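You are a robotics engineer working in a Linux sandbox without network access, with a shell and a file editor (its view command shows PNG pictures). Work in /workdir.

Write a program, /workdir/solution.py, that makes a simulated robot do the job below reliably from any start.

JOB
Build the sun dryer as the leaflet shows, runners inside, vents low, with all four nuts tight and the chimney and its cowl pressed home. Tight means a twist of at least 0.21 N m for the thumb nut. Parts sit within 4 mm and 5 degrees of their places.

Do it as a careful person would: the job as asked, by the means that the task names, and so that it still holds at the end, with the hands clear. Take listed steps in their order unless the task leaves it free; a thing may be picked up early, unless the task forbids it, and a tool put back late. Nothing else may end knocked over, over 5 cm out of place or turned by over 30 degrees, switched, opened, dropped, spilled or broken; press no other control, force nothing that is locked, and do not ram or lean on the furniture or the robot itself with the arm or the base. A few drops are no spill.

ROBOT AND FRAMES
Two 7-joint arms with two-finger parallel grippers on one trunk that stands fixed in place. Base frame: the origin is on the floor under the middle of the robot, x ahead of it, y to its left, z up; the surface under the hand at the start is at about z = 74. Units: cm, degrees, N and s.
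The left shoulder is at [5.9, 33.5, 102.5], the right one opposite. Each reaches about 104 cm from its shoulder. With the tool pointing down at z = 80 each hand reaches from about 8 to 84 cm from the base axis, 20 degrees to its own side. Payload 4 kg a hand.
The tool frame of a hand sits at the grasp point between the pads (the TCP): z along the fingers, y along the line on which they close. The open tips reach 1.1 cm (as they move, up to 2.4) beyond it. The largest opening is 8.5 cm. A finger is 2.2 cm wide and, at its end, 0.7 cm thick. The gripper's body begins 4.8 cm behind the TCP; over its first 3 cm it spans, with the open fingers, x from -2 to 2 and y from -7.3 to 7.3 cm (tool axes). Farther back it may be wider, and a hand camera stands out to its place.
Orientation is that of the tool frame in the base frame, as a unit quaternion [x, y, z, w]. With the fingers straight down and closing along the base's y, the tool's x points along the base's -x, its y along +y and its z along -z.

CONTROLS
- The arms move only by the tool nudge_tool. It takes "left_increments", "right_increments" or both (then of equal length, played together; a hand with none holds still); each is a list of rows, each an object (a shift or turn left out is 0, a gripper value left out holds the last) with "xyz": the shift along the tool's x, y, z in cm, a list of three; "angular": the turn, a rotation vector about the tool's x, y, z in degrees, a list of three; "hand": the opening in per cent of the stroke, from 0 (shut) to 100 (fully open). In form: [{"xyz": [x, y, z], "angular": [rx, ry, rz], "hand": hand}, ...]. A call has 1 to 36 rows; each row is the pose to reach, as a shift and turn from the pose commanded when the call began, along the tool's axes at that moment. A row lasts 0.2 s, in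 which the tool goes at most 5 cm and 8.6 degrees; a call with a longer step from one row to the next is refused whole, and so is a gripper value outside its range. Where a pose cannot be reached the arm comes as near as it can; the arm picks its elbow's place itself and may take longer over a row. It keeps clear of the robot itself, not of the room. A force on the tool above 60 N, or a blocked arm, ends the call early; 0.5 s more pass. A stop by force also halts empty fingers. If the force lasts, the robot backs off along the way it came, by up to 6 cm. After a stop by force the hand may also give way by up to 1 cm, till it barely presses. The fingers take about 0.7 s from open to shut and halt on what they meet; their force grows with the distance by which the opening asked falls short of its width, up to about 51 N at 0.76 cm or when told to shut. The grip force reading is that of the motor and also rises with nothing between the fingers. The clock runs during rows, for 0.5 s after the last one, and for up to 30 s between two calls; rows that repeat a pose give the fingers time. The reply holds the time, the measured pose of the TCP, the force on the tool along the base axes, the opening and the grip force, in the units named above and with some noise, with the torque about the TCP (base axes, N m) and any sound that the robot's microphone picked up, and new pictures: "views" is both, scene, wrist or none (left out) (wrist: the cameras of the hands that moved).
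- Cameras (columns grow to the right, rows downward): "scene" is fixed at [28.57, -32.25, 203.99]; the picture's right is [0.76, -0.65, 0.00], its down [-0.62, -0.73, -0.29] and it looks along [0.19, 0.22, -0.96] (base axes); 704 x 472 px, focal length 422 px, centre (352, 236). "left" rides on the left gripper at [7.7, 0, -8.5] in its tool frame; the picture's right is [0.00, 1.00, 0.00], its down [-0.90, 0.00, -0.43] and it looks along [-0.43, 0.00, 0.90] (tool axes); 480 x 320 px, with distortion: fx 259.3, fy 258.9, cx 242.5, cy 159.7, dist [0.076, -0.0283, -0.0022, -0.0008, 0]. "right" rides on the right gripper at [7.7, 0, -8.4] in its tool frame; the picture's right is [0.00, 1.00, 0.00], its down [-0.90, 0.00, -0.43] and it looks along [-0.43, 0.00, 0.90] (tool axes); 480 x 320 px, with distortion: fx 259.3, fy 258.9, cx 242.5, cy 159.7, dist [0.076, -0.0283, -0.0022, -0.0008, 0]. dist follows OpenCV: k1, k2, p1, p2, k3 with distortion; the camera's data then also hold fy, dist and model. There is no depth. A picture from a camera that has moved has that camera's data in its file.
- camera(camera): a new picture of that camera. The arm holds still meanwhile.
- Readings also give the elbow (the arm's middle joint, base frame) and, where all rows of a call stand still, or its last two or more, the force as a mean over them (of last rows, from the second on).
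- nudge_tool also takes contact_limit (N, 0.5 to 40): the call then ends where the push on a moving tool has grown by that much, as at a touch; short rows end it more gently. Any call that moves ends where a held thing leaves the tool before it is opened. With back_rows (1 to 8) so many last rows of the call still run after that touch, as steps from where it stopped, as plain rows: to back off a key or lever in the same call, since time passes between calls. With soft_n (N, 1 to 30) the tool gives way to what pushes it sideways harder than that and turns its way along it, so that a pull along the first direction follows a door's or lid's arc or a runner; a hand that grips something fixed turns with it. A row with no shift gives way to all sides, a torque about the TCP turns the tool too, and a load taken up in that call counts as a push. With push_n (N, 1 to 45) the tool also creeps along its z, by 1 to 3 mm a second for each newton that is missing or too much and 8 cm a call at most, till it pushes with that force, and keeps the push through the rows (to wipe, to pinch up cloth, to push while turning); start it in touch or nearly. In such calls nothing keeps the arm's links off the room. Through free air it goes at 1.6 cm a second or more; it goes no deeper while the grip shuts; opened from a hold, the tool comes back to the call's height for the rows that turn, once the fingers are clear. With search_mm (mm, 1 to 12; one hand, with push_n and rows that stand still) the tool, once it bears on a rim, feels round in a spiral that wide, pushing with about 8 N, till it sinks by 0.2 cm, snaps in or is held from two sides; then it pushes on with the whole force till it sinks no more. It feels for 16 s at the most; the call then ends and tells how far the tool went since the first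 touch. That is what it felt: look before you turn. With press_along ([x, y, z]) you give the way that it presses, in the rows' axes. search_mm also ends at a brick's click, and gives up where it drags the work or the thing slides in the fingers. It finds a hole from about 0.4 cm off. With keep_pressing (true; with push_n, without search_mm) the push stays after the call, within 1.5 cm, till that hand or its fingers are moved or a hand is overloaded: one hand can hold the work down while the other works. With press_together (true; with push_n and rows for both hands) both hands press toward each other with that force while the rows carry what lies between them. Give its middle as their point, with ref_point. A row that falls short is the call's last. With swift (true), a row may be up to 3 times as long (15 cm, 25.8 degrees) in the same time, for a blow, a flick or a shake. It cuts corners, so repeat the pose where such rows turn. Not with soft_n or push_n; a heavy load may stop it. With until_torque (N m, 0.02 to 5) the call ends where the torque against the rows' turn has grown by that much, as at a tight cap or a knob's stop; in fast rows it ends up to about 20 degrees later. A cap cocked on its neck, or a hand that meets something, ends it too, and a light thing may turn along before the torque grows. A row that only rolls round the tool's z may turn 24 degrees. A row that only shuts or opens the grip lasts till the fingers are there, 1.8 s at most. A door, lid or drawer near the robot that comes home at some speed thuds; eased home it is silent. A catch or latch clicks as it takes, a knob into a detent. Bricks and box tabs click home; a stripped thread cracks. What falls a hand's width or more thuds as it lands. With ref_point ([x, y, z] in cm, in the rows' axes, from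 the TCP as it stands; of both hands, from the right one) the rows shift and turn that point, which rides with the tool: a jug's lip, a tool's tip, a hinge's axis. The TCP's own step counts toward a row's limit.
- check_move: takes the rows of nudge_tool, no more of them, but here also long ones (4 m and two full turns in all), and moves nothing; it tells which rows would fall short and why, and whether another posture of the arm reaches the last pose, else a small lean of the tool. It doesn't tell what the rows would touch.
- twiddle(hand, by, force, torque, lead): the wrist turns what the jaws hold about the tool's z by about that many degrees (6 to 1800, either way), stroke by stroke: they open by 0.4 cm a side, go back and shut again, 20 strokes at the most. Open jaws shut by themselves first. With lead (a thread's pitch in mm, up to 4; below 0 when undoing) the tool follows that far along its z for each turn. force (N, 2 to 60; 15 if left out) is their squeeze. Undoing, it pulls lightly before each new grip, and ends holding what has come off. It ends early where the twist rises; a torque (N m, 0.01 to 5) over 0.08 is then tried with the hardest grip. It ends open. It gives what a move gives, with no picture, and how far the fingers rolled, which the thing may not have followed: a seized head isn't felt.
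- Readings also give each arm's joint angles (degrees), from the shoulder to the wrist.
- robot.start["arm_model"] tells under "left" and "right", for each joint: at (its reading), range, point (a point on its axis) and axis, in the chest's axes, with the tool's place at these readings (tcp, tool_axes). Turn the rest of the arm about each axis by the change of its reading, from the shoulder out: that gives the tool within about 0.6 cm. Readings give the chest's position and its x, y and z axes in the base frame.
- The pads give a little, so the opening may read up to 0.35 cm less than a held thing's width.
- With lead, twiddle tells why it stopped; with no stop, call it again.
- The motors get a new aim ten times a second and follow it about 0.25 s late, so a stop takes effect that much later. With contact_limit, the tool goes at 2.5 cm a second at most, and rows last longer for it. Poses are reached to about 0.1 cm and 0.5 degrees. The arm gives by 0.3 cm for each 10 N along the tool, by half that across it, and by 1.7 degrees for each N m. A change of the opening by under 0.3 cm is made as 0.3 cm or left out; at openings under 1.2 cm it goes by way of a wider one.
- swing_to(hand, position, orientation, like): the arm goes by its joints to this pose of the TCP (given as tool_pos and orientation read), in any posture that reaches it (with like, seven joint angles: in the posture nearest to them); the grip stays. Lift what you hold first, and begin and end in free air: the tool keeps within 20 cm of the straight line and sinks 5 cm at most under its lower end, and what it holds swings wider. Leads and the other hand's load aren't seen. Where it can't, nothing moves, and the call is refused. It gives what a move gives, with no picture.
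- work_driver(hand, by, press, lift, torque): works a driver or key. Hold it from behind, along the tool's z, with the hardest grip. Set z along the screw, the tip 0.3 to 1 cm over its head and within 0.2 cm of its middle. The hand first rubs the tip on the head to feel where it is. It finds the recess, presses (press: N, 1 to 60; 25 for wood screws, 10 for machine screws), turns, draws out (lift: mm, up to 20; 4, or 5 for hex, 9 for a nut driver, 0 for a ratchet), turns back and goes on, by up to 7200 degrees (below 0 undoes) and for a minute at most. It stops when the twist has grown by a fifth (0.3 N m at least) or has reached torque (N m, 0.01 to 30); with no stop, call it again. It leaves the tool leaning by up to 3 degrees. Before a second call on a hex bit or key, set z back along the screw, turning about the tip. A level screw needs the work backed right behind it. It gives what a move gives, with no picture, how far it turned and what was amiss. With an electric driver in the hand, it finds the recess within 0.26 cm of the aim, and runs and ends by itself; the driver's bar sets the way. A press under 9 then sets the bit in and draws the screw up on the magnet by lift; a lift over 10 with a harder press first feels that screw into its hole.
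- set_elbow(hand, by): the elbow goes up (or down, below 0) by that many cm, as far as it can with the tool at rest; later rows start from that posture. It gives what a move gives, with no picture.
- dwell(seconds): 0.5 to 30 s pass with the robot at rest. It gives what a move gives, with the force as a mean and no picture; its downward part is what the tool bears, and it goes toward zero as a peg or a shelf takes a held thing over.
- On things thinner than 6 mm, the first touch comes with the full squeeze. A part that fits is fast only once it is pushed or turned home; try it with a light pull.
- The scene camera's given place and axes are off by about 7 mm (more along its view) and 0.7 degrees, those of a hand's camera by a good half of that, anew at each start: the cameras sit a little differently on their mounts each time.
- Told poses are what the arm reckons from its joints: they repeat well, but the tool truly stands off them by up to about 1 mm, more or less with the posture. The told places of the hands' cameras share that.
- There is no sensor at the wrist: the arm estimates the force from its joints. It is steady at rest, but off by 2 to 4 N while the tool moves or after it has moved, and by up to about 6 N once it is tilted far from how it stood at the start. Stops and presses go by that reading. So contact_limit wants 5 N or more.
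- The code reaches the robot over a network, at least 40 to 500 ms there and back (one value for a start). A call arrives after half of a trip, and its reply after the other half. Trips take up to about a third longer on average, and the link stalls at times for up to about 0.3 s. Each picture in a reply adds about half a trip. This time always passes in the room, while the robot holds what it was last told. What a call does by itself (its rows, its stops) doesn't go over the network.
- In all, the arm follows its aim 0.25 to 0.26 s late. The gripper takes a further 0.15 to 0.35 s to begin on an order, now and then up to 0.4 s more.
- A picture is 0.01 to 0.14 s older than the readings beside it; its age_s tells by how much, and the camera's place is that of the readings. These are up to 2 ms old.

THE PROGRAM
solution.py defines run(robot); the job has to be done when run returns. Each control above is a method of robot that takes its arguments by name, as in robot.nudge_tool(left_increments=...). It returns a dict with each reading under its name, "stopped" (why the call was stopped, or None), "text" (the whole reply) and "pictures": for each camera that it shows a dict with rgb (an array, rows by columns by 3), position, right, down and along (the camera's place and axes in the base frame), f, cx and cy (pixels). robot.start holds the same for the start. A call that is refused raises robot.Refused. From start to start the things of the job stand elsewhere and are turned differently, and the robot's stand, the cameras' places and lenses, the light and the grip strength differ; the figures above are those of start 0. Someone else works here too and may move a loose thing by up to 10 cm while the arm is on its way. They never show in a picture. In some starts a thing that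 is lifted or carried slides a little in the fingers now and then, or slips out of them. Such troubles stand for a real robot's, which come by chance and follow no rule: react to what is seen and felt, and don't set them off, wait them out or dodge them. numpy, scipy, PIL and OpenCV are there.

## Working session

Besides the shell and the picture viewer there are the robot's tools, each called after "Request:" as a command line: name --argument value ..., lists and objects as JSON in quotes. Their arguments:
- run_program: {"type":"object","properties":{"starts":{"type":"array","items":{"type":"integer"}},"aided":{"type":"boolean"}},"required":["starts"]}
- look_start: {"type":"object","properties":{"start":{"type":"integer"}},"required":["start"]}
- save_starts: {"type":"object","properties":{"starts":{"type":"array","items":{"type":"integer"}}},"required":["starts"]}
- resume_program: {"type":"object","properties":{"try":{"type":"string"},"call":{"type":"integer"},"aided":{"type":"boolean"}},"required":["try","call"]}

Start 0 reads:
t: 0.0
left_tool_pos: [50.81, 19.17, 102.66]
left_orientation: [0.0, 1.0, 0.001, 0.001]
left_wrist_force: [0.0, 0.0, 0.0]
left_wrist_torque: [0.0, 0.0, 0.0]
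left_grip_width: 8.51
left_gripper_force: 0.0
left_joint angles: [-8.2, 28.3, -40.9, 80.1, 18.6, 78.3, 146.9]
left_elbow: [25.3, 36.51, 139.68]
right_tool_pos: [50.53, -19.96, 99.06]
right_orientation: [0.0, 1.0, 0.0, 0.0]
right_wrist_force: [0.0, 0.0, 0.0]
right_wrist_torque: [0.0, 0.0, 0.0]
right_grip_width: 8.51
right_gripper_force: 0.1
right_joint angles: [-14.3, 32.1, -49.9, 85.5, 25.0, 74.0, 141.8]
right_elbow: [27.08, -39.22, 138.4]
chest position: [0.0, 0.0, 102.48]
chest axes: [[1.0, 0.0, 0.0], [0.0, 1.0, 0.0], [0.0, 0.0, 1.0]]
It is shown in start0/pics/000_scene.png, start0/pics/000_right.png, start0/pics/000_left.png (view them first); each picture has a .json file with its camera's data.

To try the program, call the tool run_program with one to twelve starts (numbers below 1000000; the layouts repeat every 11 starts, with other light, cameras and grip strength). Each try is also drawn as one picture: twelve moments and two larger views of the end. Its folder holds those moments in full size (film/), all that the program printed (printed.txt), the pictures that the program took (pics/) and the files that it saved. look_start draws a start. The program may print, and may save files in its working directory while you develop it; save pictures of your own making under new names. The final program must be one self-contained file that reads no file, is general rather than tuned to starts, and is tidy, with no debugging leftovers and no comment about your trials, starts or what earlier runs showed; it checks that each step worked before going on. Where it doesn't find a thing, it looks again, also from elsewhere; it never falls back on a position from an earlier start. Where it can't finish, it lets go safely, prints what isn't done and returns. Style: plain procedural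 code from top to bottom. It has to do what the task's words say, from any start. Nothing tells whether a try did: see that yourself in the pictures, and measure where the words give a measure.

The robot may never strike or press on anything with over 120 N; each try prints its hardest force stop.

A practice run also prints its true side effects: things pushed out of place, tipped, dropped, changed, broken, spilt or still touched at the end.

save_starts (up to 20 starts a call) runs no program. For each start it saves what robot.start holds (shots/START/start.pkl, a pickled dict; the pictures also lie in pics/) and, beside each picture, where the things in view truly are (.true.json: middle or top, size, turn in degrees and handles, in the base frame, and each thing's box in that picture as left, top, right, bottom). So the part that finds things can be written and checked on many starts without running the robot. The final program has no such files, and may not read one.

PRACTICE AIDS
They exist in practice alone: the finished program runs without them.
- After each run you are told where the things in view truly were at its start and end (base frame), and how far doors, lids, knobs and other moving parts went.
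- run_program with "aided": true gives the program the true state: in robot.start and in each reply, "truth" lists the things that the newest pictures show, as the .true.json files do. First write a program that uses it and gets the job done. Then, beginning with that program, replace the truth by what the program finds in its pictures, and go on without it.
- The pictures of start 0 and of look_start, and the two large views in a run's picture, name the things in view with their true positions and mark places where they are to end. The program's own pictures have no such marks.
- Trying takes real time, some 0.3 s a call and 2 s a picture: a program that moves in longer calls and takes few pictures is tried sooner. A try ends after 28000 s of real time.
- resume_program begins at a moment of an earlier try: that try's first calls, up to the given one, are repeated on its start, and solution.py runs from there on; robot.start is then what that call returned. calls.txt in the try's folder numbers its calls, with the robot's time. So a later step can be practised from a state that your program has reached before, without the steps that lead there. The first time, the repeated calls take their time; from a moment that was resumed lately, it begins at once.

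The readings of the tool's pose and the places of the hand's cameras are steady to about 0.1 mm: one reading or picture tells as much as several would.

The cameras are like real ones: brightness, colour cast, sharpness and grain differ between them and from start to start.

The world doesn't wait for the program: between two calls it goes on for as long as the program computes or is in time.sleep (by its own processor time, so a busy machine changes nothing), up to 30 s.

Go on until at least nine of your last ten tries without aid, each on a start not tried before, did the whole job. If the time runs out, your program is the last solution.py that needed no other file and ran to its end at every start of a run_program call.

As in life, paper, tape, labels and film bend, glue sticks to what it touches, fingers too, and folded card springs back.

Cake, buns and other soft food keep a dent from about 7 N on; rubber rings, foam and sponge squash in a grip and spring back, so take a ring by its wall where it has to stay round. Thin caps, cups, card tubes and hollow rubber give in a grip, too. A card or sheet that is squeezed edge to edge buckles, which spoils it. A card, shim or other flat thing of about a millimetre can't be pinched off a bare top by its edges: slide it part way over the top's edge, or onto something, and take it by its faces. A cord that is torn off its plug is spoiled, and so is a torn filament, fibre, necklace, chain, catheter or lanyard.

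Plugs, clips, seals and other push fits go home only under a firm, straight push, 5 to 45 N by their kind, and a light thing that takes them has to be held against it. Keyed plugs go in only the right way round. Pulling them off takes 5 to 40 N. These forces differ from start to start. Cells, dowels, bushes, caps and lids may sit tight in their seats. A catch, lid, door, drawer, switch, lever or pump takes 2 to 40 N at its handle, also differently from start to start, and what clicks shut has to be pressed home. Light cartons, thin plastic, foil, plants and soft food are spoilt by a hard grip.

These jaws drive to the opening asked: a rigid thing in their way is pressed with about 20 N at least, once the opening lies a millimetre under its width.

```bash
cd /workdir; ls -laR . | head -50; cat start0/pics/*.json; nproc; free -g; python3 -V
```

```text
.:
total 16
drwxr-xr-x  4 agent agent 4096 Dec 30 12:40 .
drwxr-xr-x 22 root  root  4096 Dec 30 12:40 ..
drwxr-xr-x  2 agent agent 4096 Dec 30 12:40 pics
drwxr-xr-x  3 agent agent 4096 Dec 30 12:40 start0

./pics:
total 8
drwxr-xr-x 2 agent agent 4096 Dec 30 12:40 .
drwxr-xr-x 4 agent agent 4096 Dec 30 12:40 ..

./start0:
total 12
drwxr-xr-x 3 agent agent 4096 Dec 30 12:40 .
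drwxr-xr-x 4 agent agent 4096 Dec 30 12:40 ..
drwxr-xr-x 2 agent agent 4096 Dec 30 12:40 pics

./start0/pics:
total 1012
drwxr-xr-x 2 agent agent   4096 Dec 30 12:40 .
drwxr-xr-x 3 agent agent   4096 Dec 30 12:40 ..
-rw-r--r-- 1 agent agent    270 Jan  1  1970 000_left.json
-rw-r--r-- 1 agent agent 234075 Jan  1  1970 000_left.png
-rw-r--r-- 1 agent agent    271 Jan  1  1970 000_right.json
-rw-r--r-- 1 agent agent 234564 Jan  1  1970 000_right.png
-rw-r--r-- 1 agent agent    196 Jan  1  1970 000_scene.json
-rw-r--r-- 1 agent agent 538488 Jan  1  1970 000_scene.png
{"position": [43.07, 19.21, 111.19], "right": [-0.0, 1.0, -0.0003], "down": [0.9022, 0.0002, 0.4315], "along": [0.4315, -0.0003, -0.9022], "f": 259.3, "cx": 242.5, "cy": 159.7, "fy": 258.9, "dist": [0.076, -0.0283, -0.0022, -0.0008, 0], "model": "radial", "age_s": 0.03}{"position": [42.83, -19.96, 107.53], "right": [0.0005, 1.0, -0.0007], "down": [0.9028, -0.0001, 0.43], "along": [0.43, -0.0008, -0.9028], "f": 259.3, "cx": 242.5, "cy": 159.7, "fy": 258.9, "dist": [0.076, -0.0283, -0.0022, -0.0008, 0], "model": "radial", "age_s": 0.043}{"position": [28.57, -32.25, 203.99], "right": [0.762, -0.6476, 0.0], "down": [-0.6203, -0.7299, -0.2873], "along": [0.1861, 0.2189, -0.9578], "f": 422.0, "cx": 352.0, "cy": 236.0, "age_s": 0.037}2
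               total        used        free      shared  buff/cache   available
Mem:               3           0           3           0           0           3
Swap:              0           0           0
Python 3.13.15
```

View /workdir/start0/pics/000_scene.png

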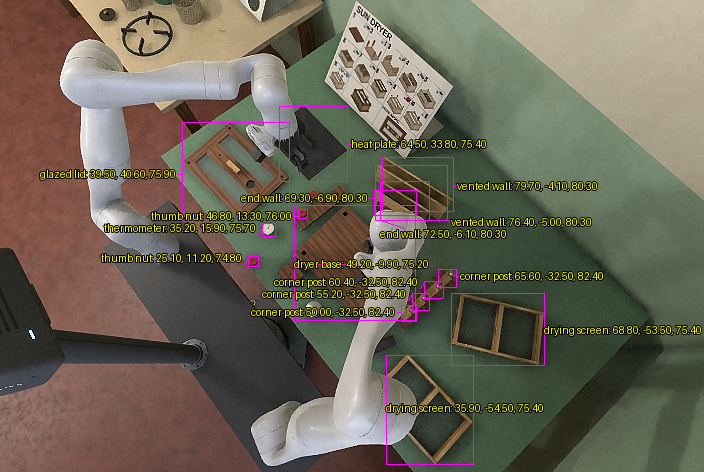

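View /workdir/start0/pics/000_right.png

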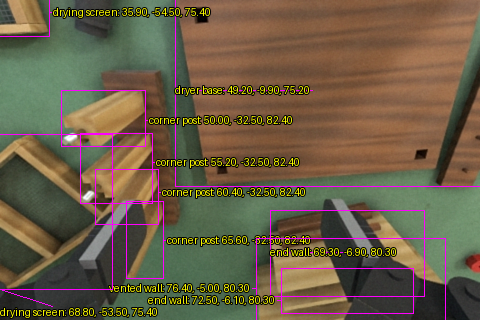

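View /workdir/start0/pics/000_left.png

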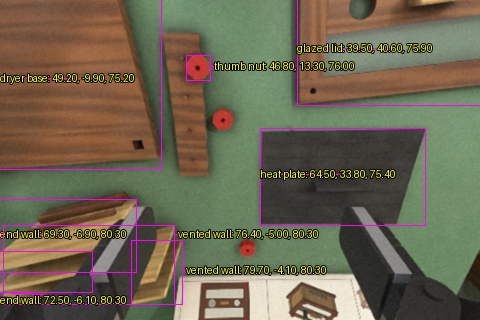

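Request:
save_starts --starts '[0,1,2,3,4,5,6,7,8,9,10]'

```text
shots/0: start.pkl, pics/000_scene.true.json, pics/000_right.true.json, pics/000_left.true.json
shots/1: start.pkl, pics/000_scene.true.json, pics/000_right.true.json, pics/000_left.true.json
shots/2: start.pkl, pics/000_scene.true.json, pics/000_right.true.json, pics/000_left.true.json
shots/3: start.pkl, pics/000_scene.true.json, pics/000_right.true.json, pics/000_left.true.json
shots/4: start.pkl, pics/000_scene.true.json, pics/000_right.true.json, pics/000_left.true.json
shots/5: start.pkl, pics/000_scene.true.json, pics/000_right.true.json, pics/000_left.true.json
shots/6: start.pkl, pics/000_scene.true.json, pics/000_right.true.json, pics/000_left.true.json
shots/7: start.pkl, pics/000_scene.true.json, pics/000_right.true.json, pics/000_left.true.json
shots/8: start.pkl, pics/000_scene.true.json, pics/000_right.true.json, pics/000_left.true.json
shots/9: start.pkl, pics/000_scene.true.json, pics/000_right.true.json, pics/000_left.true.json
shots/10: start.pkl, pics/000_scene.true.json, pics/000_right.true.json, pics/000_left.true.json
```

```bash
cd /workdir; ls -R shots/0; cat shots/0/pics/000_scene.true.json; echo; cat shots/0/pics/000_left.true.json; python3 -c "
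import pickle
d=pickle.load(open('shots/0/start.pkl','rb'))
for k,v in d.items():
    if k=='pictures':
        for c,p in v.items(): print(c,{a:(b if a!='rgb' else b.shape) for a,b in p.items()})
    else: print(k,':',v)
"; pip list 2>/dev/null
```

```text
shots/0:
pics
start.pkl

shots/0/pics:
000_left.json
000_left.png
000_left.true.json
000_right.json
000_right.png
000_right.true.json
000_scene.json
000_scene.png
000_scene.true.json
{"time_s": 0.0, "things": [{"name": "dryer base", "centre": [49.2, -9.9, 75.2], "size": [31.0, 23.0, 2.4], "yaw": -85.0, "tilt": 0, "foot_top_z": [74.0, 76.4], "box": [294, 205, 415, 320]}, {"name": "corner post", "centre": [50.0, -32.5, 82.4], "size": [2.4, 2.4, 15.0], "yaw": -90.0, "tilt": 0, "foot_top_z": [74.9, 89.9], "box": [401, 305, 416, 321]}, {"name": "corner post", "centre": [55.2, -32.5, 82.4], "size": [2.4, 2.4, 15.0], "yaw": -90.0, "tilt": 0, "foot_top_z": [74.9, 89.9], "box": [412, 293, 429, 310]}, {"name": "corner post", "centre": [60.4, -32.5, 82.4], "size": [2.4, 2.4, 15.0], "yaw": -90.0, "tilt": 0, "foot_top_z": [74.9, 89.9], "box": [424, 281, 443, 298]}, {"name": "corner post", "centre": [65.6, -32.5, 82.4], "size": [2.4, 2.4, 15.0], "yaw": -90.0, "tilt": 0, "foot_top_z": [74.9, 89.9], "box": [438, 269, 456, 287]}, {"name": "end wall", "centre": [69.3, -6.9, 80.3], "size": [17.0, 1.4, 11.0], "yaw": 105.0, "tilt": 3, "foot_top_z": [74.8, 85.8], "box": [374, 190, 416, 215]}, {"name": "vented wall", "centre": [76.4, -5.0, 80.3], "size": [25.0, 0.6, 11.0], "yaw": -75.0, "tilt": 0, "foot_top_z": [74.8, 85.7], "box": [375, 165, 447, 220]}, {"name": "end wall", "centre": [72.5, -6.1, 80.3], "size": [17.0, 1.4, 11.0], "yaw": 105.0, "tilt": 3, "foot_top_z": [74.8, 85.8], "box": [380, 181, 429, 220]}, {"name": "vented wall", "centre":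 [79.7, -4.1, 80.3], "size": [25.0, 0.6, 11.0], "yaw": -75.0, "tilt": 0, "foot_top_z": [74.8, 85.7], "box": [382, 157, 453, 211]}, {"name": "heat plate", "centre": [64.5, 33.8, 75.4], "size": [23.7, 17.4, 2.8], "yaw": -89.0, "tilt": 0, "foot_top_z": [74.0, 76.8], "box": [279, 106, 347, 181]}, {"name": "drying screen", "centre": [35.9, -54.5, 75.4], "size": [25.4, 15.6, 2.8], "yaw": -86.0, "tilt": 0, "foot_top_z": [74.0, 76.8], "box": [386, 355, 473, 464]}, {"name": "drying screen", "centre": [68.8, -53.5, 75.4], "size": [25.4, 15.6, 2.8], "yaw": -54.0, "tilt": 0, "foot_top_z": [74.0, 76.8], "box": [451, 293, 544, 365]}, {"name": "glazed lid", "centre": [39.5, 40.6, 75.9], "size": [30.0, 21.6, 3.8], "yaw": -84.0, "tilt": 0, "foot_top_z": [74.0, 77.8], "box": [182, 122, 289, 221]}, {"name": "thermometer", "centre": [35.2, 15.9, 75.7], "size": [4.0, 4.0, 3.4], "yaw": -135.0, "tilt": 0, "foot_top_z": [74.0, 77.4], "box": [262, 223, 275, 236]}, {"name": "thumb nut", "centre": [25.1, 11.2, 74.8], "size": [2.9, 2.9, 1.7], "yaw": -129.0, "tilt": 0, "foot_top_z": [74.0, 75.7], "box": [248, 256, 258, 266]}, {"name": "thumb nut", "centre": [46.8, 13.3, 76.0], "size": [2.9, 2.9, 1.7], "yaw": 115.0, "tilt": 0, "foot_top_z": [75.2, 76.9], "box": [298, 209, 307, 218]}]}
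{"time_s": 0.0, "things": [{"name": "dryer base", "centre": [49.2, -9.9, 75.2], "size": [31.0, 23.0, 2.4], "yaw": -85.0, "tilt": 0, "foot_top_z": [74.0, 76.4], "box": [-9, -8, 161, 169]}, {"name": "corner post", "centre": [50.0, -32.5, 82.4], "size": [2.4, 2.4, 15.0], "yaw": -90.0, "tilt": 0, "foot_top_z": [74.9, 89.9]}, {"name": "corner post", "centre": [55.2, -32.5, 82.4], "size": [2.4, 2.4, 15.0], "yaw": -90.0, "tilt": 0, "foot_top_z": [74.9, 89.9]}, {"name": "corner post", "centre": [60.4, -32.5, 82.4], "size": [2.4, 2.4, 15.0], "yaw": -90.0, "tilt": 0, "foot_top_z": [74.9, 89.9]}, {"name": "corner post", "centre": [65.6, -32.5, 82.4], "size": [2.4, 2.4, 15.0], "yaw": -90.0, "tilt": 0, "foot_top_z": [74.9, 89.9]}, {"name": "end wall", "centre": [69.3, -6.9, 80.3], "size": [17.0, 1.4, 11.0], "yaw": 105.0, "tilt": 3, "foot_top_z": [74.8, 85.8], "box": [-7, 199, 136, 272]}, {"name": "vented wall", "centre": [76.4, -5.0, 80.3], "size": [25.0, 0.6, 11.0], "yaw": -75.0, "tilt": 0, "foot_top_z": [74.8, 85.7], "box": [3, 225, 174, 304]}, {"name": "end wall", "centre": [72.5, -6.1, 80.3], "size": [17.0, 1.4, 11.0], "yaw": 105.0, "tilt": 3, "foot_top_z": [74.8, 85.8], "box": [-5, 251, 92, 292]}, {"name": "vented wall", "centre": [79.7, -4.1, 80.3], "size": [25.0, 0.6, 11.0], "yaw": -75.0, "tilt": 0, "foot_top_z": [74.8, 85.7], "box": [131, 240, 182, 304]}, {"name": "heat plate", "centre": [64.5, 33.8, 75.4], "size": [23.7, 17.4, 2.8], "yaw": -89.0, "tilt": 0, "foot_top_z": [74.0, 76.8], "box": [260, 128, 425, 225]}, {"name": "drying screen", "centre": [35.9, -54.5, 75.4], "size": [25.4, 15.6, 2.8], "yaw": -86.0, "tilt": 0, "foot_top_z": [74.0, 76.8]}, {"name": "drying screen", "centre": [68.8, -53.5, 75.4], "size": [25.4, 15.6, 2.8], "yaw": -54.0, "tilt": 0, "foot_top_z": [74.0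, 76.8]}, {"name": "glazed lid", "centre": [39.5, 40.6, 75.9], "size": [30.0, 21.6, 3.8], "yaw": -84.0, "tilt": 0, "foot_top_z": [74.0, 77.8], "box": [297, -8, 493, 105]}, {"name": "thermometer", "centre": [35.2, 15.9, 75.7], "size": [4.0, 4.0, 3.4], "yaw": -135.0, "tilt": 0, "foot_top_z": [74.0, 77.4]}, {"name": "thumb nut", "centre": [25.1, 11.2, 74.8], "size": [2.9, 2.9, 1.7], "yaw": -129.0, "tilt": 0, "foot_top_z": [74.0, 75.7]}, {"name": "thumb nut", "centre": [46.8, 13.3, 76.0], "size": [2.9, 2.9, 1.7], "yaw": 115.0, "tilt": 0, "foot_top_z": [75.2, 76.9], "box": [186, 55, 210, 80]}]}stopped : None
text : t: 0.0
left_tool_pos: [50.81, 19.17, 102.66]
left_orientation: [0.0, 1.0, 0.001, 0.001]
left_wrist_force: [0.0, 0.0, 0.0]
left_wrist_torque: [0.0, 0.0, 0.0]
left_grip_width: 8.51
left_gripper_force: 0.0
left_joint angles: [-8.2, 28.3, -40.9, 80.1, 18.6, 78.3, 146.9]
left_elbow: [25.3, 36.51, 139.68]
right_tool_pos: [50.53, -19.96, 99.06]
right_orientation: [0.0, 1.0, 0.0, 0.0]
right_wrist_force: [0.0, 0.0, 0.0]
right_wrist_torque: [0.0, 0.0, 0.0]
right_grip_width: 8.51
right_gripper_force: 0.1
right_joint angles: [-14.3, 32.1, -49.9, 85.5, 25.0, 74.0, 141.8]
right_elbow: [27.08, -39.22, 138.4]
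chest position: [0.0, 0.0, 102.48]
chest axes: [[1.0, 0.0, 0.0], [0.0, 1.0, 0.0], [0.0, 0.0, 1.0]]
t : 0.0
left_tool_pos : [50.81, 19.17, 102.66]
left_orientation : [0.0, 1.0, 0.001, 0.001]
left_wrist_force : [0.0, 0.0, 0.0]
left_wrist_torque : [0.0, 0.0, 0.0]
left_grip_width : 8.51
left_gripper_force : 0.0
left_joint angles : [-8.2, 28.3, -40.9, 80.1, 18.6, 78.3, 146.9]
left_elbow : [25.3, 36.51, 139.68]
right_tool_pos : [50.53, -19.96, 99.06]
right_orientation : [0.0, 1.0, 0.0, 0.0]
right_wrist_force : [0.0, 0.0, 0.0]
right_wrist_torque : [0.0, 0.0, 0.0]
right_grip_width : 8.51
right_gripper_force : 0.1
right_joint angles : [-14.3, 32.1, -49.9, 85.5, 25.0, 74.0, 141.8]
right_elbow : [27.08, -39.22, 138.4]
chest position : [0.0, 0.0, 102.48]
chest axes : [[1.0, 0.0, 0.0], [0.0, 1.0, 0.0], [0.0, 0.0, 1.0]]
scene {'position': array([ 28.57, -32.25, 203.99]), 'right': array([ 0.762 , -0.6476,  0.    ]), 'down': array([-0.6203, -0.7299, -0.2873]), 'along': array([ 0.1861,  0.2189, -0.9578]), 'f': 422.0, 'cx': 352.0, 'cy': 236.0, 'age_s': 0.037, 'rgb': (472, 704, 3)}
right {'position': array([ 42.83, -19.96, 107.53]), 'right': array([ 5.e-04,  1.e+00, -7.e-04]), 'down': array([ 9.028e-01, -1.000e-04,  4.300e-01]), 'along': array([ 4.300e-01, -8.000e-04, -9.028e-01]), 'f': 259.3, 'cx': 242.5, 'cy': 159.7, 'fy': 258.9, 'dist': array([ 0.076 , -0.0283, -0.0022, -0.0008,  0.    ]), 'model': 'radial', 'age_s': 0.043, 'rgb': (320, 480, 3)}
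left {'position': array([ 43.07,  19.21, 111.19]), 'right': array([-0.e+00,  1.e+00, -3.e-04]), 'down': array([9.022e-01, 2.000e-04, 4.315e-01]), 'along': array([ 4.315e-01, -3.000e-04, -9.022e-01]), 'f': 259.3, 'cx': 242.5, 'cy': 159.7, 'fy': 258.9, 'dist': array([ 0.076 , -0.0283, -0.0022, -0.0008,  0.    ]), 'model': 'radial', 'age_s': 0.03, 'rgb': (320, 480, 3)}
arm_model : {'left': {'at': [-8.21, 28.25, -40.92, 80.15, 18.57, 78.29, 146.95], 'range': [[-175.0, 175.0], [-126.0, 126.0], [-175.0, 175.0], [2.0, 145.0], [-175.0, 175.0], [-117.0, 117.0], [-175.0, 175.0]], 'point': [[6.0, 33.0, -12.84], [5.92, 33.53, 0.0], [15.69, 35.58, 18.53], [25.25, 36.48, 37.26], [42.08, 24.83, 33.25], [50.77, 19.16, 31.12], [50.79, 19.16, 14.37]], 'axis': [[0.0, 0.0, -1.0], [-0.1428, 0.9898, 0.0], [0.4685, 0.0676, 0.8809], [0.4631, 0.8303, -0.31], [0.8214, -0.5335, -0.2017], [0.545, 0.8384, 0.002], [0.0021, 0.001, -1.0]], 'slides': [False, False, False, False, False, False, False], 'tcp': [50.82, 19.18, 0.17], 'tool_axes': [[-1.0, -0.0004, -0.0021], [-0.0004, 1.0, 0.001], [0.0021, 0.001, -1.0]]}, 'right': {'at': [-14.3, 32.13, -49.91, 85.46, 25.03, 74.05, 141.84], 'range': [[-175.0, 175.0], [-126.0, 126.0], [-175.0, 175.0], [2.0, 145.0], [-175.0, 175.0], [-117.0, 117.0], [-175.0, 175.0]], 'point': [[6.0, -33.0, -12.84], [5.87, -33.52, 0.0], [16.55, -36.9, 17.82], [27.09, -39.17, 35.89], [42.55, -26.28, 30.43], [50.55, -19.97, 27.53], [50.55, -19.96, 10.78]], 'axis': [[0.0, 0.0, 1.0], [0.2471, 0.969, 0.0], [-0.5153, 0.1314, -0.8469], [-0.4687, 0.7841, 0.4068], [-0.7561, -0.5942, 0.2744], [-0.6179, 0.7862, 0.0], [-0.0004, -0.0003, 1.0]], 'slides': [False, False, False, False, False, False, False], 'tcp': [50.55, -19.95, -3.42], 'tool_axes': [[-1.0, 0.0, -0.0004], [0.0, 1.0, 0.0003], [0.0004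, 0.0003, -1.0]]}}
```

```bash
cd /workdir; python3 -c "
import numpy, scipy, cv2, PIL; print(numpy.__version__, scipy.__version__, cv2.__version__, PIL.__version__)
import importlib
for m in ['torch','sklearn','matplotlib','numba','mujoco','skimage','jax']:
    try: importlib.import_module(m); print(m,'ok')
    except Exception as e: print(m,'no')
"; which gcc g++ cc clang; mkdir -p view; python3 -c "
import cv2, numpy as np
for s in range(11):
    im=cv2.imread(f'shots/{s}/pics/000_scene.png')
    cv2.imwrite(f'view/s{s}.png',cv2.resize(im,None,fx=2.5,fy=2.5,interpolation=cv2.INTER_CUBIC))
"
python3 -c "
import json
for s in range(11):
    print('---',s)
    for t in json.load(open(f'shots/{s}/pics/000_scene.true.json'))['things']:
        print(t['name'],t['centre'],t['size'],t['yaw'],t['tilt'], {k:v for k,v in t.items() if k not in ('name','centre','size','yaw','tilt','foot_top_z','box')})
"
```

```text
2.3.5 1.16.1 4.12.0 12.3.0
torch no
sklearn no
matplotlib no
numba no
mujoco ok
skimage no
jax no
--- 0
dryer base [49.2, -9.9, 75.2] [31.0, 23.0, 2.4] -85.0 0 {}
corner post [50.0, -32.5, 82.4] [2.4, 2.4, 15.0] -90.0 0 {}
corner post [55.2, -32.5, 82.4] [2.4, 2.4, 15.0] -90.0 0 {}
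corner post [60.4, -32.5, 82.4] [2.4, 2.4, 15.0] -90.0 0 {}
corner post [65.6, -32.5, 82.4] [2.4, 2.4, 15.0] -90.0 0 {}
end wall [69.3, -6.9, 80.3] [17.0, 1.4, 11.0] 105.0 3 {}
vented wall [76.4, -5.0, 80.3] [25.0, 0.6, 11.0] -75.0 0 {}
end wall [72.5, -6.1, 80.3] [17.0, 1.4, 11.0] 105.0 3 {}
vented wall [79.7, -4.1, 80.3] [25.0, 0.6, 11.0] -75.0 0 {}
heat plate [64.5, 33.8, 75.4] [23.7, 17.4, 2.8] -89.0 0 {}
drying screen [35.9, -54.5, 75.4] [25.4, 15.6, 2.8] -86.0 0 {}
drying screen [68.8, -53.5, 75.4] [25.4, 15.6, 2.8] -54.0 0 {}
glazed lid [39.5, 40.6, 75.9] [30.0, 21.6, 3.8] -84.0 0 {}
thermometer [35.2, 15.9, 75.7] [4.0, 4.0, 3.4] -135.0 0 {}
thumb nut [25.1, 11.2, 74.8] [2.9, 2.9, 1.7] -129.0 0 {}
thumb nut [46.8, 13.3, 76.0] [2.9, 2.9, 1.7] 115.0 0 {}
--- 1
dryer base [51.4, -8.6, 75.2] [31.0, 23.0, 2.4] -89.0 0 {}
corner post [51.9, -29.0, 82.4] [2.4, 2.4, 15.0] -90.0 0 {}
corner post [57.1, -29.1, 82.4] [2.4, 2.4, 15.0] -90.0 0 {}
corner post [62.3, -29.1, 82.4] [2.4, 2.4, 15.0] -90.0 0 {}
corner post [67.5, -29.1, 82.4] [2.4, 2.4, 15.0] -90.0 0 {}
end wall [68.1, -8.4, 80.3] [17.0, 1.4, 11.0] 90.0 3 {}
vented wall [75.5, -8.4, 80.3] [25.0, 0.6, 11.0] -90.0 0 {}
end wall [71.5, -8.4, 80.3] [17.0, 1.4, 11.0] 90.0 3 {}
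vented wall [78.9, -8.4, 80.3] [25.0, 0.6, 11.0] -90.0 0 {}
heat plate [65.3, 30.4, 75.4] [23.7, 17.4, 2.8] -177.0 0 {}
drying screen [38.5, -50.2, 75.4] [25.4, 15.6, 2.8] -86.0 0 {}
drying screen [63.9, -53.7, 75.4] [25.4, 15.6, 2.8] 110.0 0 {}
glazed lid [38.6, 35.1, 75.9] [30.0, 21.6, 3.8] -86.0 0 {}
thermometer [32.0, -10.5, 75.7] [4.0, 4.0, 3.4] -163.0 0 {}
thumb nut [24.9, 13.3, 74.8] [2.9, 2.9, 1.7] -122.0 0 {}
thumb nut [45.6, 14.2, 74.8] [2.9, 2.9, 1.7] 140.0 0 {}
--- 2
dryer base [50.0, -15.0, 75.2] [31.0, 23.0, 2.4] -90.0 0 {}
corner post [45.1, -36.3, 82.4] [2.4, 2.4, 15.0] -99.0 0 {}
corner post [50.2, -37.1, 82.4] [2.4, 2.4, 15.0] -99.0 0 {}
corner post [55.3, -37.9, 82.4] [2.4, 2.4, 15.0] -99.0 0 {}
corner post [60.5, -38.8, 82.4] [2.4, 2.4, 15.0] -99.0 0 {}
end wall [67.4, -24.2, 80.3] [17.0, 1.4, 11.0] 95.0 3 {}
vented wall [74.8, -23.5, 80.3] [25.0, 0.6, 11.0] -85.0 0 {}
end wall [70.8, -23.9, 80.3] [17.0, 1.4, 11.0] 95.0 3 {}
vented wall [78.2, -23.2, 80.3] [25.0, 0.6, 11.0] -85.0 0 {}
heat plate [66.6, 34.8, 75.4] [23.7, 17.4, 2.8] -116.0 0 {}
drying screen [33.6, -66.8, 75.4] [25.4, 15.6, 2.8] 96.0 0 {}
drying screen [63.4, -62.1, 75.4] [25.4, 15.6, 2.8] 15.0 0 {}
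glazed lid [38.3, 36.6, 75.9] [30.0, 21.6, 3.8] -98.0 0 {}
thermometer [27.6, -21.2, 75.7] [4.0, 4.0, 3.4] -5.0 0 {}
thumb nut [41.9, 13.9, 74.8] [2.9, 2.9, 1.7] -74.0 0 {}
thumb nut [76.2, 2.4, 74.8] [2.9, 2.9, 1.7] 134.0 0 {}
--- 3
dryer base [49.8, -14.1, 75.2] [31.0, 23.0, 2.4] -96.0 0 {}
corner post [40.8, -38.2, 82.4] [2.4, 2.4, 15.0] -86.0 0 {}
corner post [46.0, -37.8, 82.4] [2.4, 2.4, 15.0] -86.0 0 {}
corner post [51.2, -37.4, 82.4] [2.4, 2.4, 15.0] -86.0 0 {}
corner post [56.4, -37.1, 82.4] [2.4, 2.4, 15.0] -86.0 0 {}
end wall [69.5, -26.5, 80.3] [17.0, 1.4, 11.0] 119.0 3 {}
vented wall [76.1, -22.9, 80.3] [25.0, 0.6, 11.0] -61.0 0 {}
end wall [72.5, -24.8, 80.3] [17.0, 1.4, 11.0] 119.0 3 {}
vented wall [79.0, -21.2, 80.3] [25.0, 0.6, 11.0] -61.0 0 {}
heat plate [63.9, 28.6, 75.4] [23.7, 17.4, 2.8] 104.0 0 {}
drying screen [37.8, -57.7, 75.4] [25.4, 15.6, 2.8] -91.0 0 {}
drying screen [69.2, -59.0, 75.4] [25.4, 15.6, 2.8] -69.0 0 {}
glazed lid [36.3, 35.9, 75.9] [30.0, 21.6, 3.8] 79.0 0 {}
thermometer [28.5, -27.1, 75.7] [4.0, 4.0, 3.4] 120.0 0 {}
thumb nut [34.3, 5.7, 74.8] [2.9, 2.9, 1.7] -89.0 0 {}
thumb nut [68.2, -3.1, 74.8] [2.9, 2.9, 1.7] -39.0 0 {}
--- 4
dryer base [50.0, -15.0, 75.2] [31.0, 23.0, 2.4] -90.0 0 {}
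corner post [39.0, -35.5, 82.4] [2.4, 2.4, 15.0] -94.0 0 {}
corner post [44.1, -35.8, 82.4] [2.4, 2.4, 15.0] -94.0 0 {}
corner post [49.3, -36.2, 82.4] [2.4, 2.4, 15.0] -94.0 0 {}
corner post [54.5, -36.5, 82.4] [2.4, 2.4, 15.0] -94.0 0 {}
end wall [67.4, -15.2, 80.3] [17.0, 1.4, 11.0] 72.0 3 {}
vented wall [74.4, -17.6, 80.3] [25.0, 0.6, 11.0] -108.0 0 {}
end wall [70.6, -16.3, 80.3] [17.0, 1.4, 11.0] 72.0 3 {}
vented wall [77.7, -18.6, 80.3] [25.0, 0.6, 11.0] -108.0 0 {}
heat plate [67.5, 25.8, 75.4] [23.7, 17.4, 2.8] 79.0 0 {}
drying screen [38.2, -66.1, 75.4] [25.4, 15.6, 2.8] -86.0 0 {}
drying screen [69.2, -56.6, 75.4] [25.4, 15.6, 2.8] -51.0 0 {}
glazed lid [43.7, 29.4, 75.9] [30.0, 21.6, 3.8] 91.0 0 {}
thermometer [26.2, 2.8, 75.7] [4.0, 4.0, 3.4] 93.0 0 {}
thumb nut [68.2, 1.9, 74.8] [2.9, 2.9, 1.7] -29.0 0 {}
thumb nut [25.2, 14.5, 74.8] [2.9, 2.9, 1.7] 93.0 0 {}
--- 5
dryer base [55.0, -13.4, 75.2] [31.0, 23.0, 2.4] -91.0 0 {}
corner post [58.8, -38.3, 82.4] [2.4, 2.4, 15.0] -86.0 0 {}
corner post [64.0, -37.9, 82.4] [2.4, 2.4, 15.0] -86.0 0 {}
corner post [69.2, -37.5, 82.4] [2.4, 2.4, 15.0] -86.0 0 {}
corner post [74.4, -37.1, 82.4] [2.4, 2.4, 15.0] -86.0 0 {}
end wall [70.5, -15.0, 80.3] [17.0, 1.4, 11.0] 94.0 3 {}
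vented wall [77.9, -14.5, 80.3] [25.0, 0.6, 11.0] -86.0 0 {}
end wall [73.9, -14.8, 80.3] [17.0, 1.4, 11.0] 94.0 3 {}
vented wall [81.3, -14.3, 80.3] [25.0, 0.6, 11.0] -86.0 0 {}
heat plate [70.9, 30.9, 75.4] [23.7, 17.4, 2.8] 155.0 0 {}
drying screen [44.5, -60.2, 75.4] [25.4, 15.6, 2.8] 83.0 0 {}
drying screen [72.8, -56.5, 75.4] [25.4, 15.6, 2.8] 154.0 0 {}
glazed lid [43.0, 31.7, 75.9] [30.0, 21.6, 3.8] -90.0 0 {}
thermometer [36.6, -14.7, 75.7] [4.0, 4.0, 3.4] 96.0 0 {}
thumb nut [54.5, 9.7, 76.0] [2.9, 2.9, 1.7] -165.0 0 {}
thumb nut [76.2, 12.3, 74.8] [2.9, 2.9, 1.7] 175.0 0 {}
--- 6
dryer base [49.2, -15.4, 75.2] [31.0, 23.0, 2.4] -90.0 0 {}
corner post [33.5, -37.8, 82.4] [2.4, 2.4, 15.0] -90.0 0 {}
corner post [38.7, -37.9, 82.4] [2.4, 2.4, 15.0] -90.0 0 {}
corner post [43.9, -37.9, 82.4] [2.4, 2.4, 15.0] -90.0 0 {}
corner post [49.1, -38.0, 82.4] [2.4, 2.4, 15.0] -90.0 0 {}
end wall [66.7, -21.5, 80.3] [17.0, 1.4, 11.0] 73.0 3 {}
vented wall [73.8, -23.7, 80.3] [25.0, 0.6, 11.0] -107.0 0 {}
end wall [69.9, -22.5, 80.3] [17.0, 1.4, 11.0] 73.0 3 {}
vented wall [77.0, -24.7, 80.3] [25.0, 0.6, 11.0] -107.0 0 {}
heat plate [65.5, 31.9, 75.4] [23.7, 17.4, 2.8] -94.0 0 {}
drying screen [33.8, -58.1, 75.4] [25.4, 15.6, 2.8] -94.0 0 {}
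drying screen [72.5, -54.3, 75.4] [25.4, 15.6, 2.8] -57.0 0 {}
glazed lid [39.0, 35.8, 75.9] [30.0, 21.6, 3.8] 79.0 0 {}
thermometer [37.4, 11.1, 75.7] [4.0, 4.0, 3.4] -104.0 0 {}
thumb nut [28.0, 8.2, 74.8] [2.9, 2.9, 1.7] 133.0 0 {}
thumb nut [71.0, 3.0, 74.8] [2.9, 2.9, 1.7] -65.0 0 {}
--- 7
dryer base [50.4, -9.4, 75.2] [31.0, 23.0, 2.4] -90.0 0 {}
corner post [46.6, -31.2, 82.4] [2.4, 2.4, 15.0] -99.0 0 {}
corner post [51.7, -32.1, 82.4] [2.4, 2.4, 15.0] -99.0 0 {}
corner post [56.8, -32.9, 82.4] [2.4, 2.4, 15.0] -99.0 0 {}
corner post [62.0, -33.7, 82.4] [2.4, 2.4, 15.0] -99.0 0 {}
end wall [68.5, -3.5, 80.3] [17.0, 1.4, 11.0] 89.0 3 {}
vented wall [76.0, -3.6, 80.3] [25.0, 0.6, 11.0] -91.0 0 {}
end wall [71.9, -3.6, 80.3] [17.0, 1.4, 11.0] 89.0 3 {}
vented wall [79.4, -3.7, 80.3] [25.0, 0.6, 11.0] -91.0 0 {}
heat plate [67.5, 36.2, 75.4] [23.7, 17.4, 2.8] -84.0 0 {}
drying screen [36.4, -55.2, 75.4] [25.4, 15.6, 2.8] -82.0 0 {}
drying screen [72.3, -59.0, 75.4] [25.4, 15.6, 2.8] -128.0 0 {}
glazed lid [37.9, 35.9, 75.9] [30.0, 21.6, 3.8] -87.0 0 {}
thermometer [29.8, 10.5, 75.7] [4.0, 4.0, 3.4] -23.0 0 {}
thumb nut [71.4, 10.7, 74.8] [2.9, 2.9, 1.7] 129.0 0 {}
thumb nut [34.0, -6.9, 74.8] [2.9, 2.9, 1.7] 28.0 0 {}
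--- 8
dryer base [50.9, -6.4, 75.2] [31.0, 23.0, 2.4] -87.0 0 {}
corner post [45.6, -28.5, 82.4] [2.4, 2.4, 15.0] -88.0 0 {}
corner post [50.8, -28.3, 82.4] [2.4, 2.4, 15.0] -88.0 0 {}
corner post [56.0, -28.1, 82.4] [2.4, 2.4, 15.0] -88.0 0 {}
corner post [61.2, -28.0, 82.4] [2.4, 2.4, 15.0] -88.0 0 {}
end wall [67.1, -8.0, 80.3] [17.0, 1.4, 11.0] 90.0 3 {}
vented wall [74.5, -8.1, 80.3] [25.0, 0.6, 11.0] -90.0 0 {}
end wall [70.5, -8.1, 80.3] [17.0, 1.4, 11.0] 90.0 3 {}
vented wall [77.9, -8.1, 80.3] [25.0, 0.6, 11.0] -90.0 0 {}
heat plate [63.3, 47.3, 75.4] [23.7, 17.4, 2.8] 88.0 0 {}
drying screen [36.7, -49.5, 75.4] [25.4, 15.6, 2.8] -81.0 0 {}
drying screen [64.5, -53.4, 75.4] [25.4, 15.6, 2.8] -49.0 0 {}
glazed lid [38.3, 41.3, 75.9] [30.0, 21.6, 3.8] -86.0 0 {}
thermometer [33.1, 7.1, 75.2] [4.0, 4.0, 3.4] 97.0 47 {}
thumb nut [32.5, 10.8, 74.8] [2.9, 2.9, 1.7] -112.0 180 {}
thumb nut [78.7, 17.0, 74.8] [2.9, 2.9, 1.7] 74.0 0 {}
--- 9
dryer base [45.2, -19.5, 75.2] [31.0, 23.0, 2.4] -88.0 0 {}
corner post [35.4, -43.1, 82.4] [2.4, 2.4, 15.0] -94.0 0 {}
corner post [40.6, -43.4, 82.4] [2.4, 2.4, 15.0] -94.0 0 {}
corner post [45.8, -43.8, 82.4] [2.4, 2.4, 15.0] -94.0 0 {}
corner post [51.0, -44.2, 82.4] [2.4, 2.4, 15.0] -94.0 0 {}
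end wall [63.7, -27.1, 80.3] [17.0, 1.4, 11.0] 85.0 3 {}
vented wall [71.2, -27.8, 80.3] [25.0, 0.6, 11.0] -95.0 0 {}
end wall [67.1, -27.4, 80.3] [17.0, 1.4, 11.0] 85.0 3 {}
vented wall [74.5, -28.1, 80.3] [25.0, 0.6, 11.0] -95.0 0 {}
heat plate [59.9, 23.5, 75.4] [23.7, 17.4, 2.8] 105.0 0 {}
drying screen [28.7, -64.4, 75.4] [25.4, 15.6, 2.8] -95.0 0 {}
drying screen [49.4, -73.0, 75.4] [25.4, 15.6, 2.8] 95.0 0 {}
glazed lid [32.2, 24.5, 75.9] [30.0, 21.6, 3.8] -84.0 0 {}
thermometer [26.8, -16.4, 75.2] [4.0, 4.0, 3.4] 29.0 47 {}
thumb nut [32.8, 3.3, 74.8] [2.9, 2.9, 1.7] -117.0 0 {}
thumb nut [62.0, -0.4, 74.8] [2.9, 2.9, 1.7] 146.0 0 {}
--- 10
dryer base [55.6, -20.8, 75.2] [31.0, 23.0, 2.4] -91.0 0 {}
corner post [54.9, -46.4, 82.4] [2.4, 2.4, 15.0] -84.0 0 {}
corner post [60.1, -45.8, 82.4] [2.4, 2.4, 15.0] -84.0 0 {}
corner post [65.3, -45.3, 82.4] [2.4, 2.4, 15.0] -84.0 0 {}
corner post [70.4, -44.7, 82.4] [2.4, 2.4, 15.0] -84.0 0 {}
end wall [75.4, -22.9, 80.3] [17.0, 1.4, 11.0] 88.0 3 {}
vented wall [82.9, -23.2, 80.3] [25.0, 0.6, 11.0] -92.0 0 {}
end wall [78.8, -23.1, 80.3] [17.0, 1.4, 11.0] 88.0 3 {}
vented wall [86.3, -23.3, 80.3] [25.0, 0.6, 11.0] -92.0 0 {}
heat plate [73.5, 27.4, 75.4] [23.7, 17.4, 2.8] -77.0 0 {}
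drying screen [39.4, -63.8, 75.4] [25.4, 15.6, 2.8] -91.0 0 {}
drying screen [71.8, -66.4, 75.4] [25.4, 15.6, 2.8] 134.0 0 {}
glazed lid [44.8, 29.5, 75.9] [30.0, 21.6, 3.8] 83.0 0 {}
thermometer [36.2, -22.9, 75.7] [4.0, 4.0, 3.4] -74.0 0 {}
thumb nut [35.9, 1.3, 74.8] [2.9, 2.9, 1.7] 167.0 0 {}
thumb nut [67.5, 6.7, 74.8] [2.9, 2.9, 1.7] 90.0 0 {}which: no gcc in (/usr/local/sbin:/usr/local/bin:/usr/sbin:/usr/bin:/sbin:/bin)
which: no g++ in (/usr/local/sbin:/usr/local/bin:/usr/sbin:/usr/bin:/sbin:/bin)
which: no cc in (/usr/local/sbin:/usr/local/bin:/usr/sbin:/usr/bin:/sbin:/bin)
which: no clang in (/usr/local/sbin:/usr/local/bin:/usr/sbin:/usr/bin:/sbin:/bin)
```

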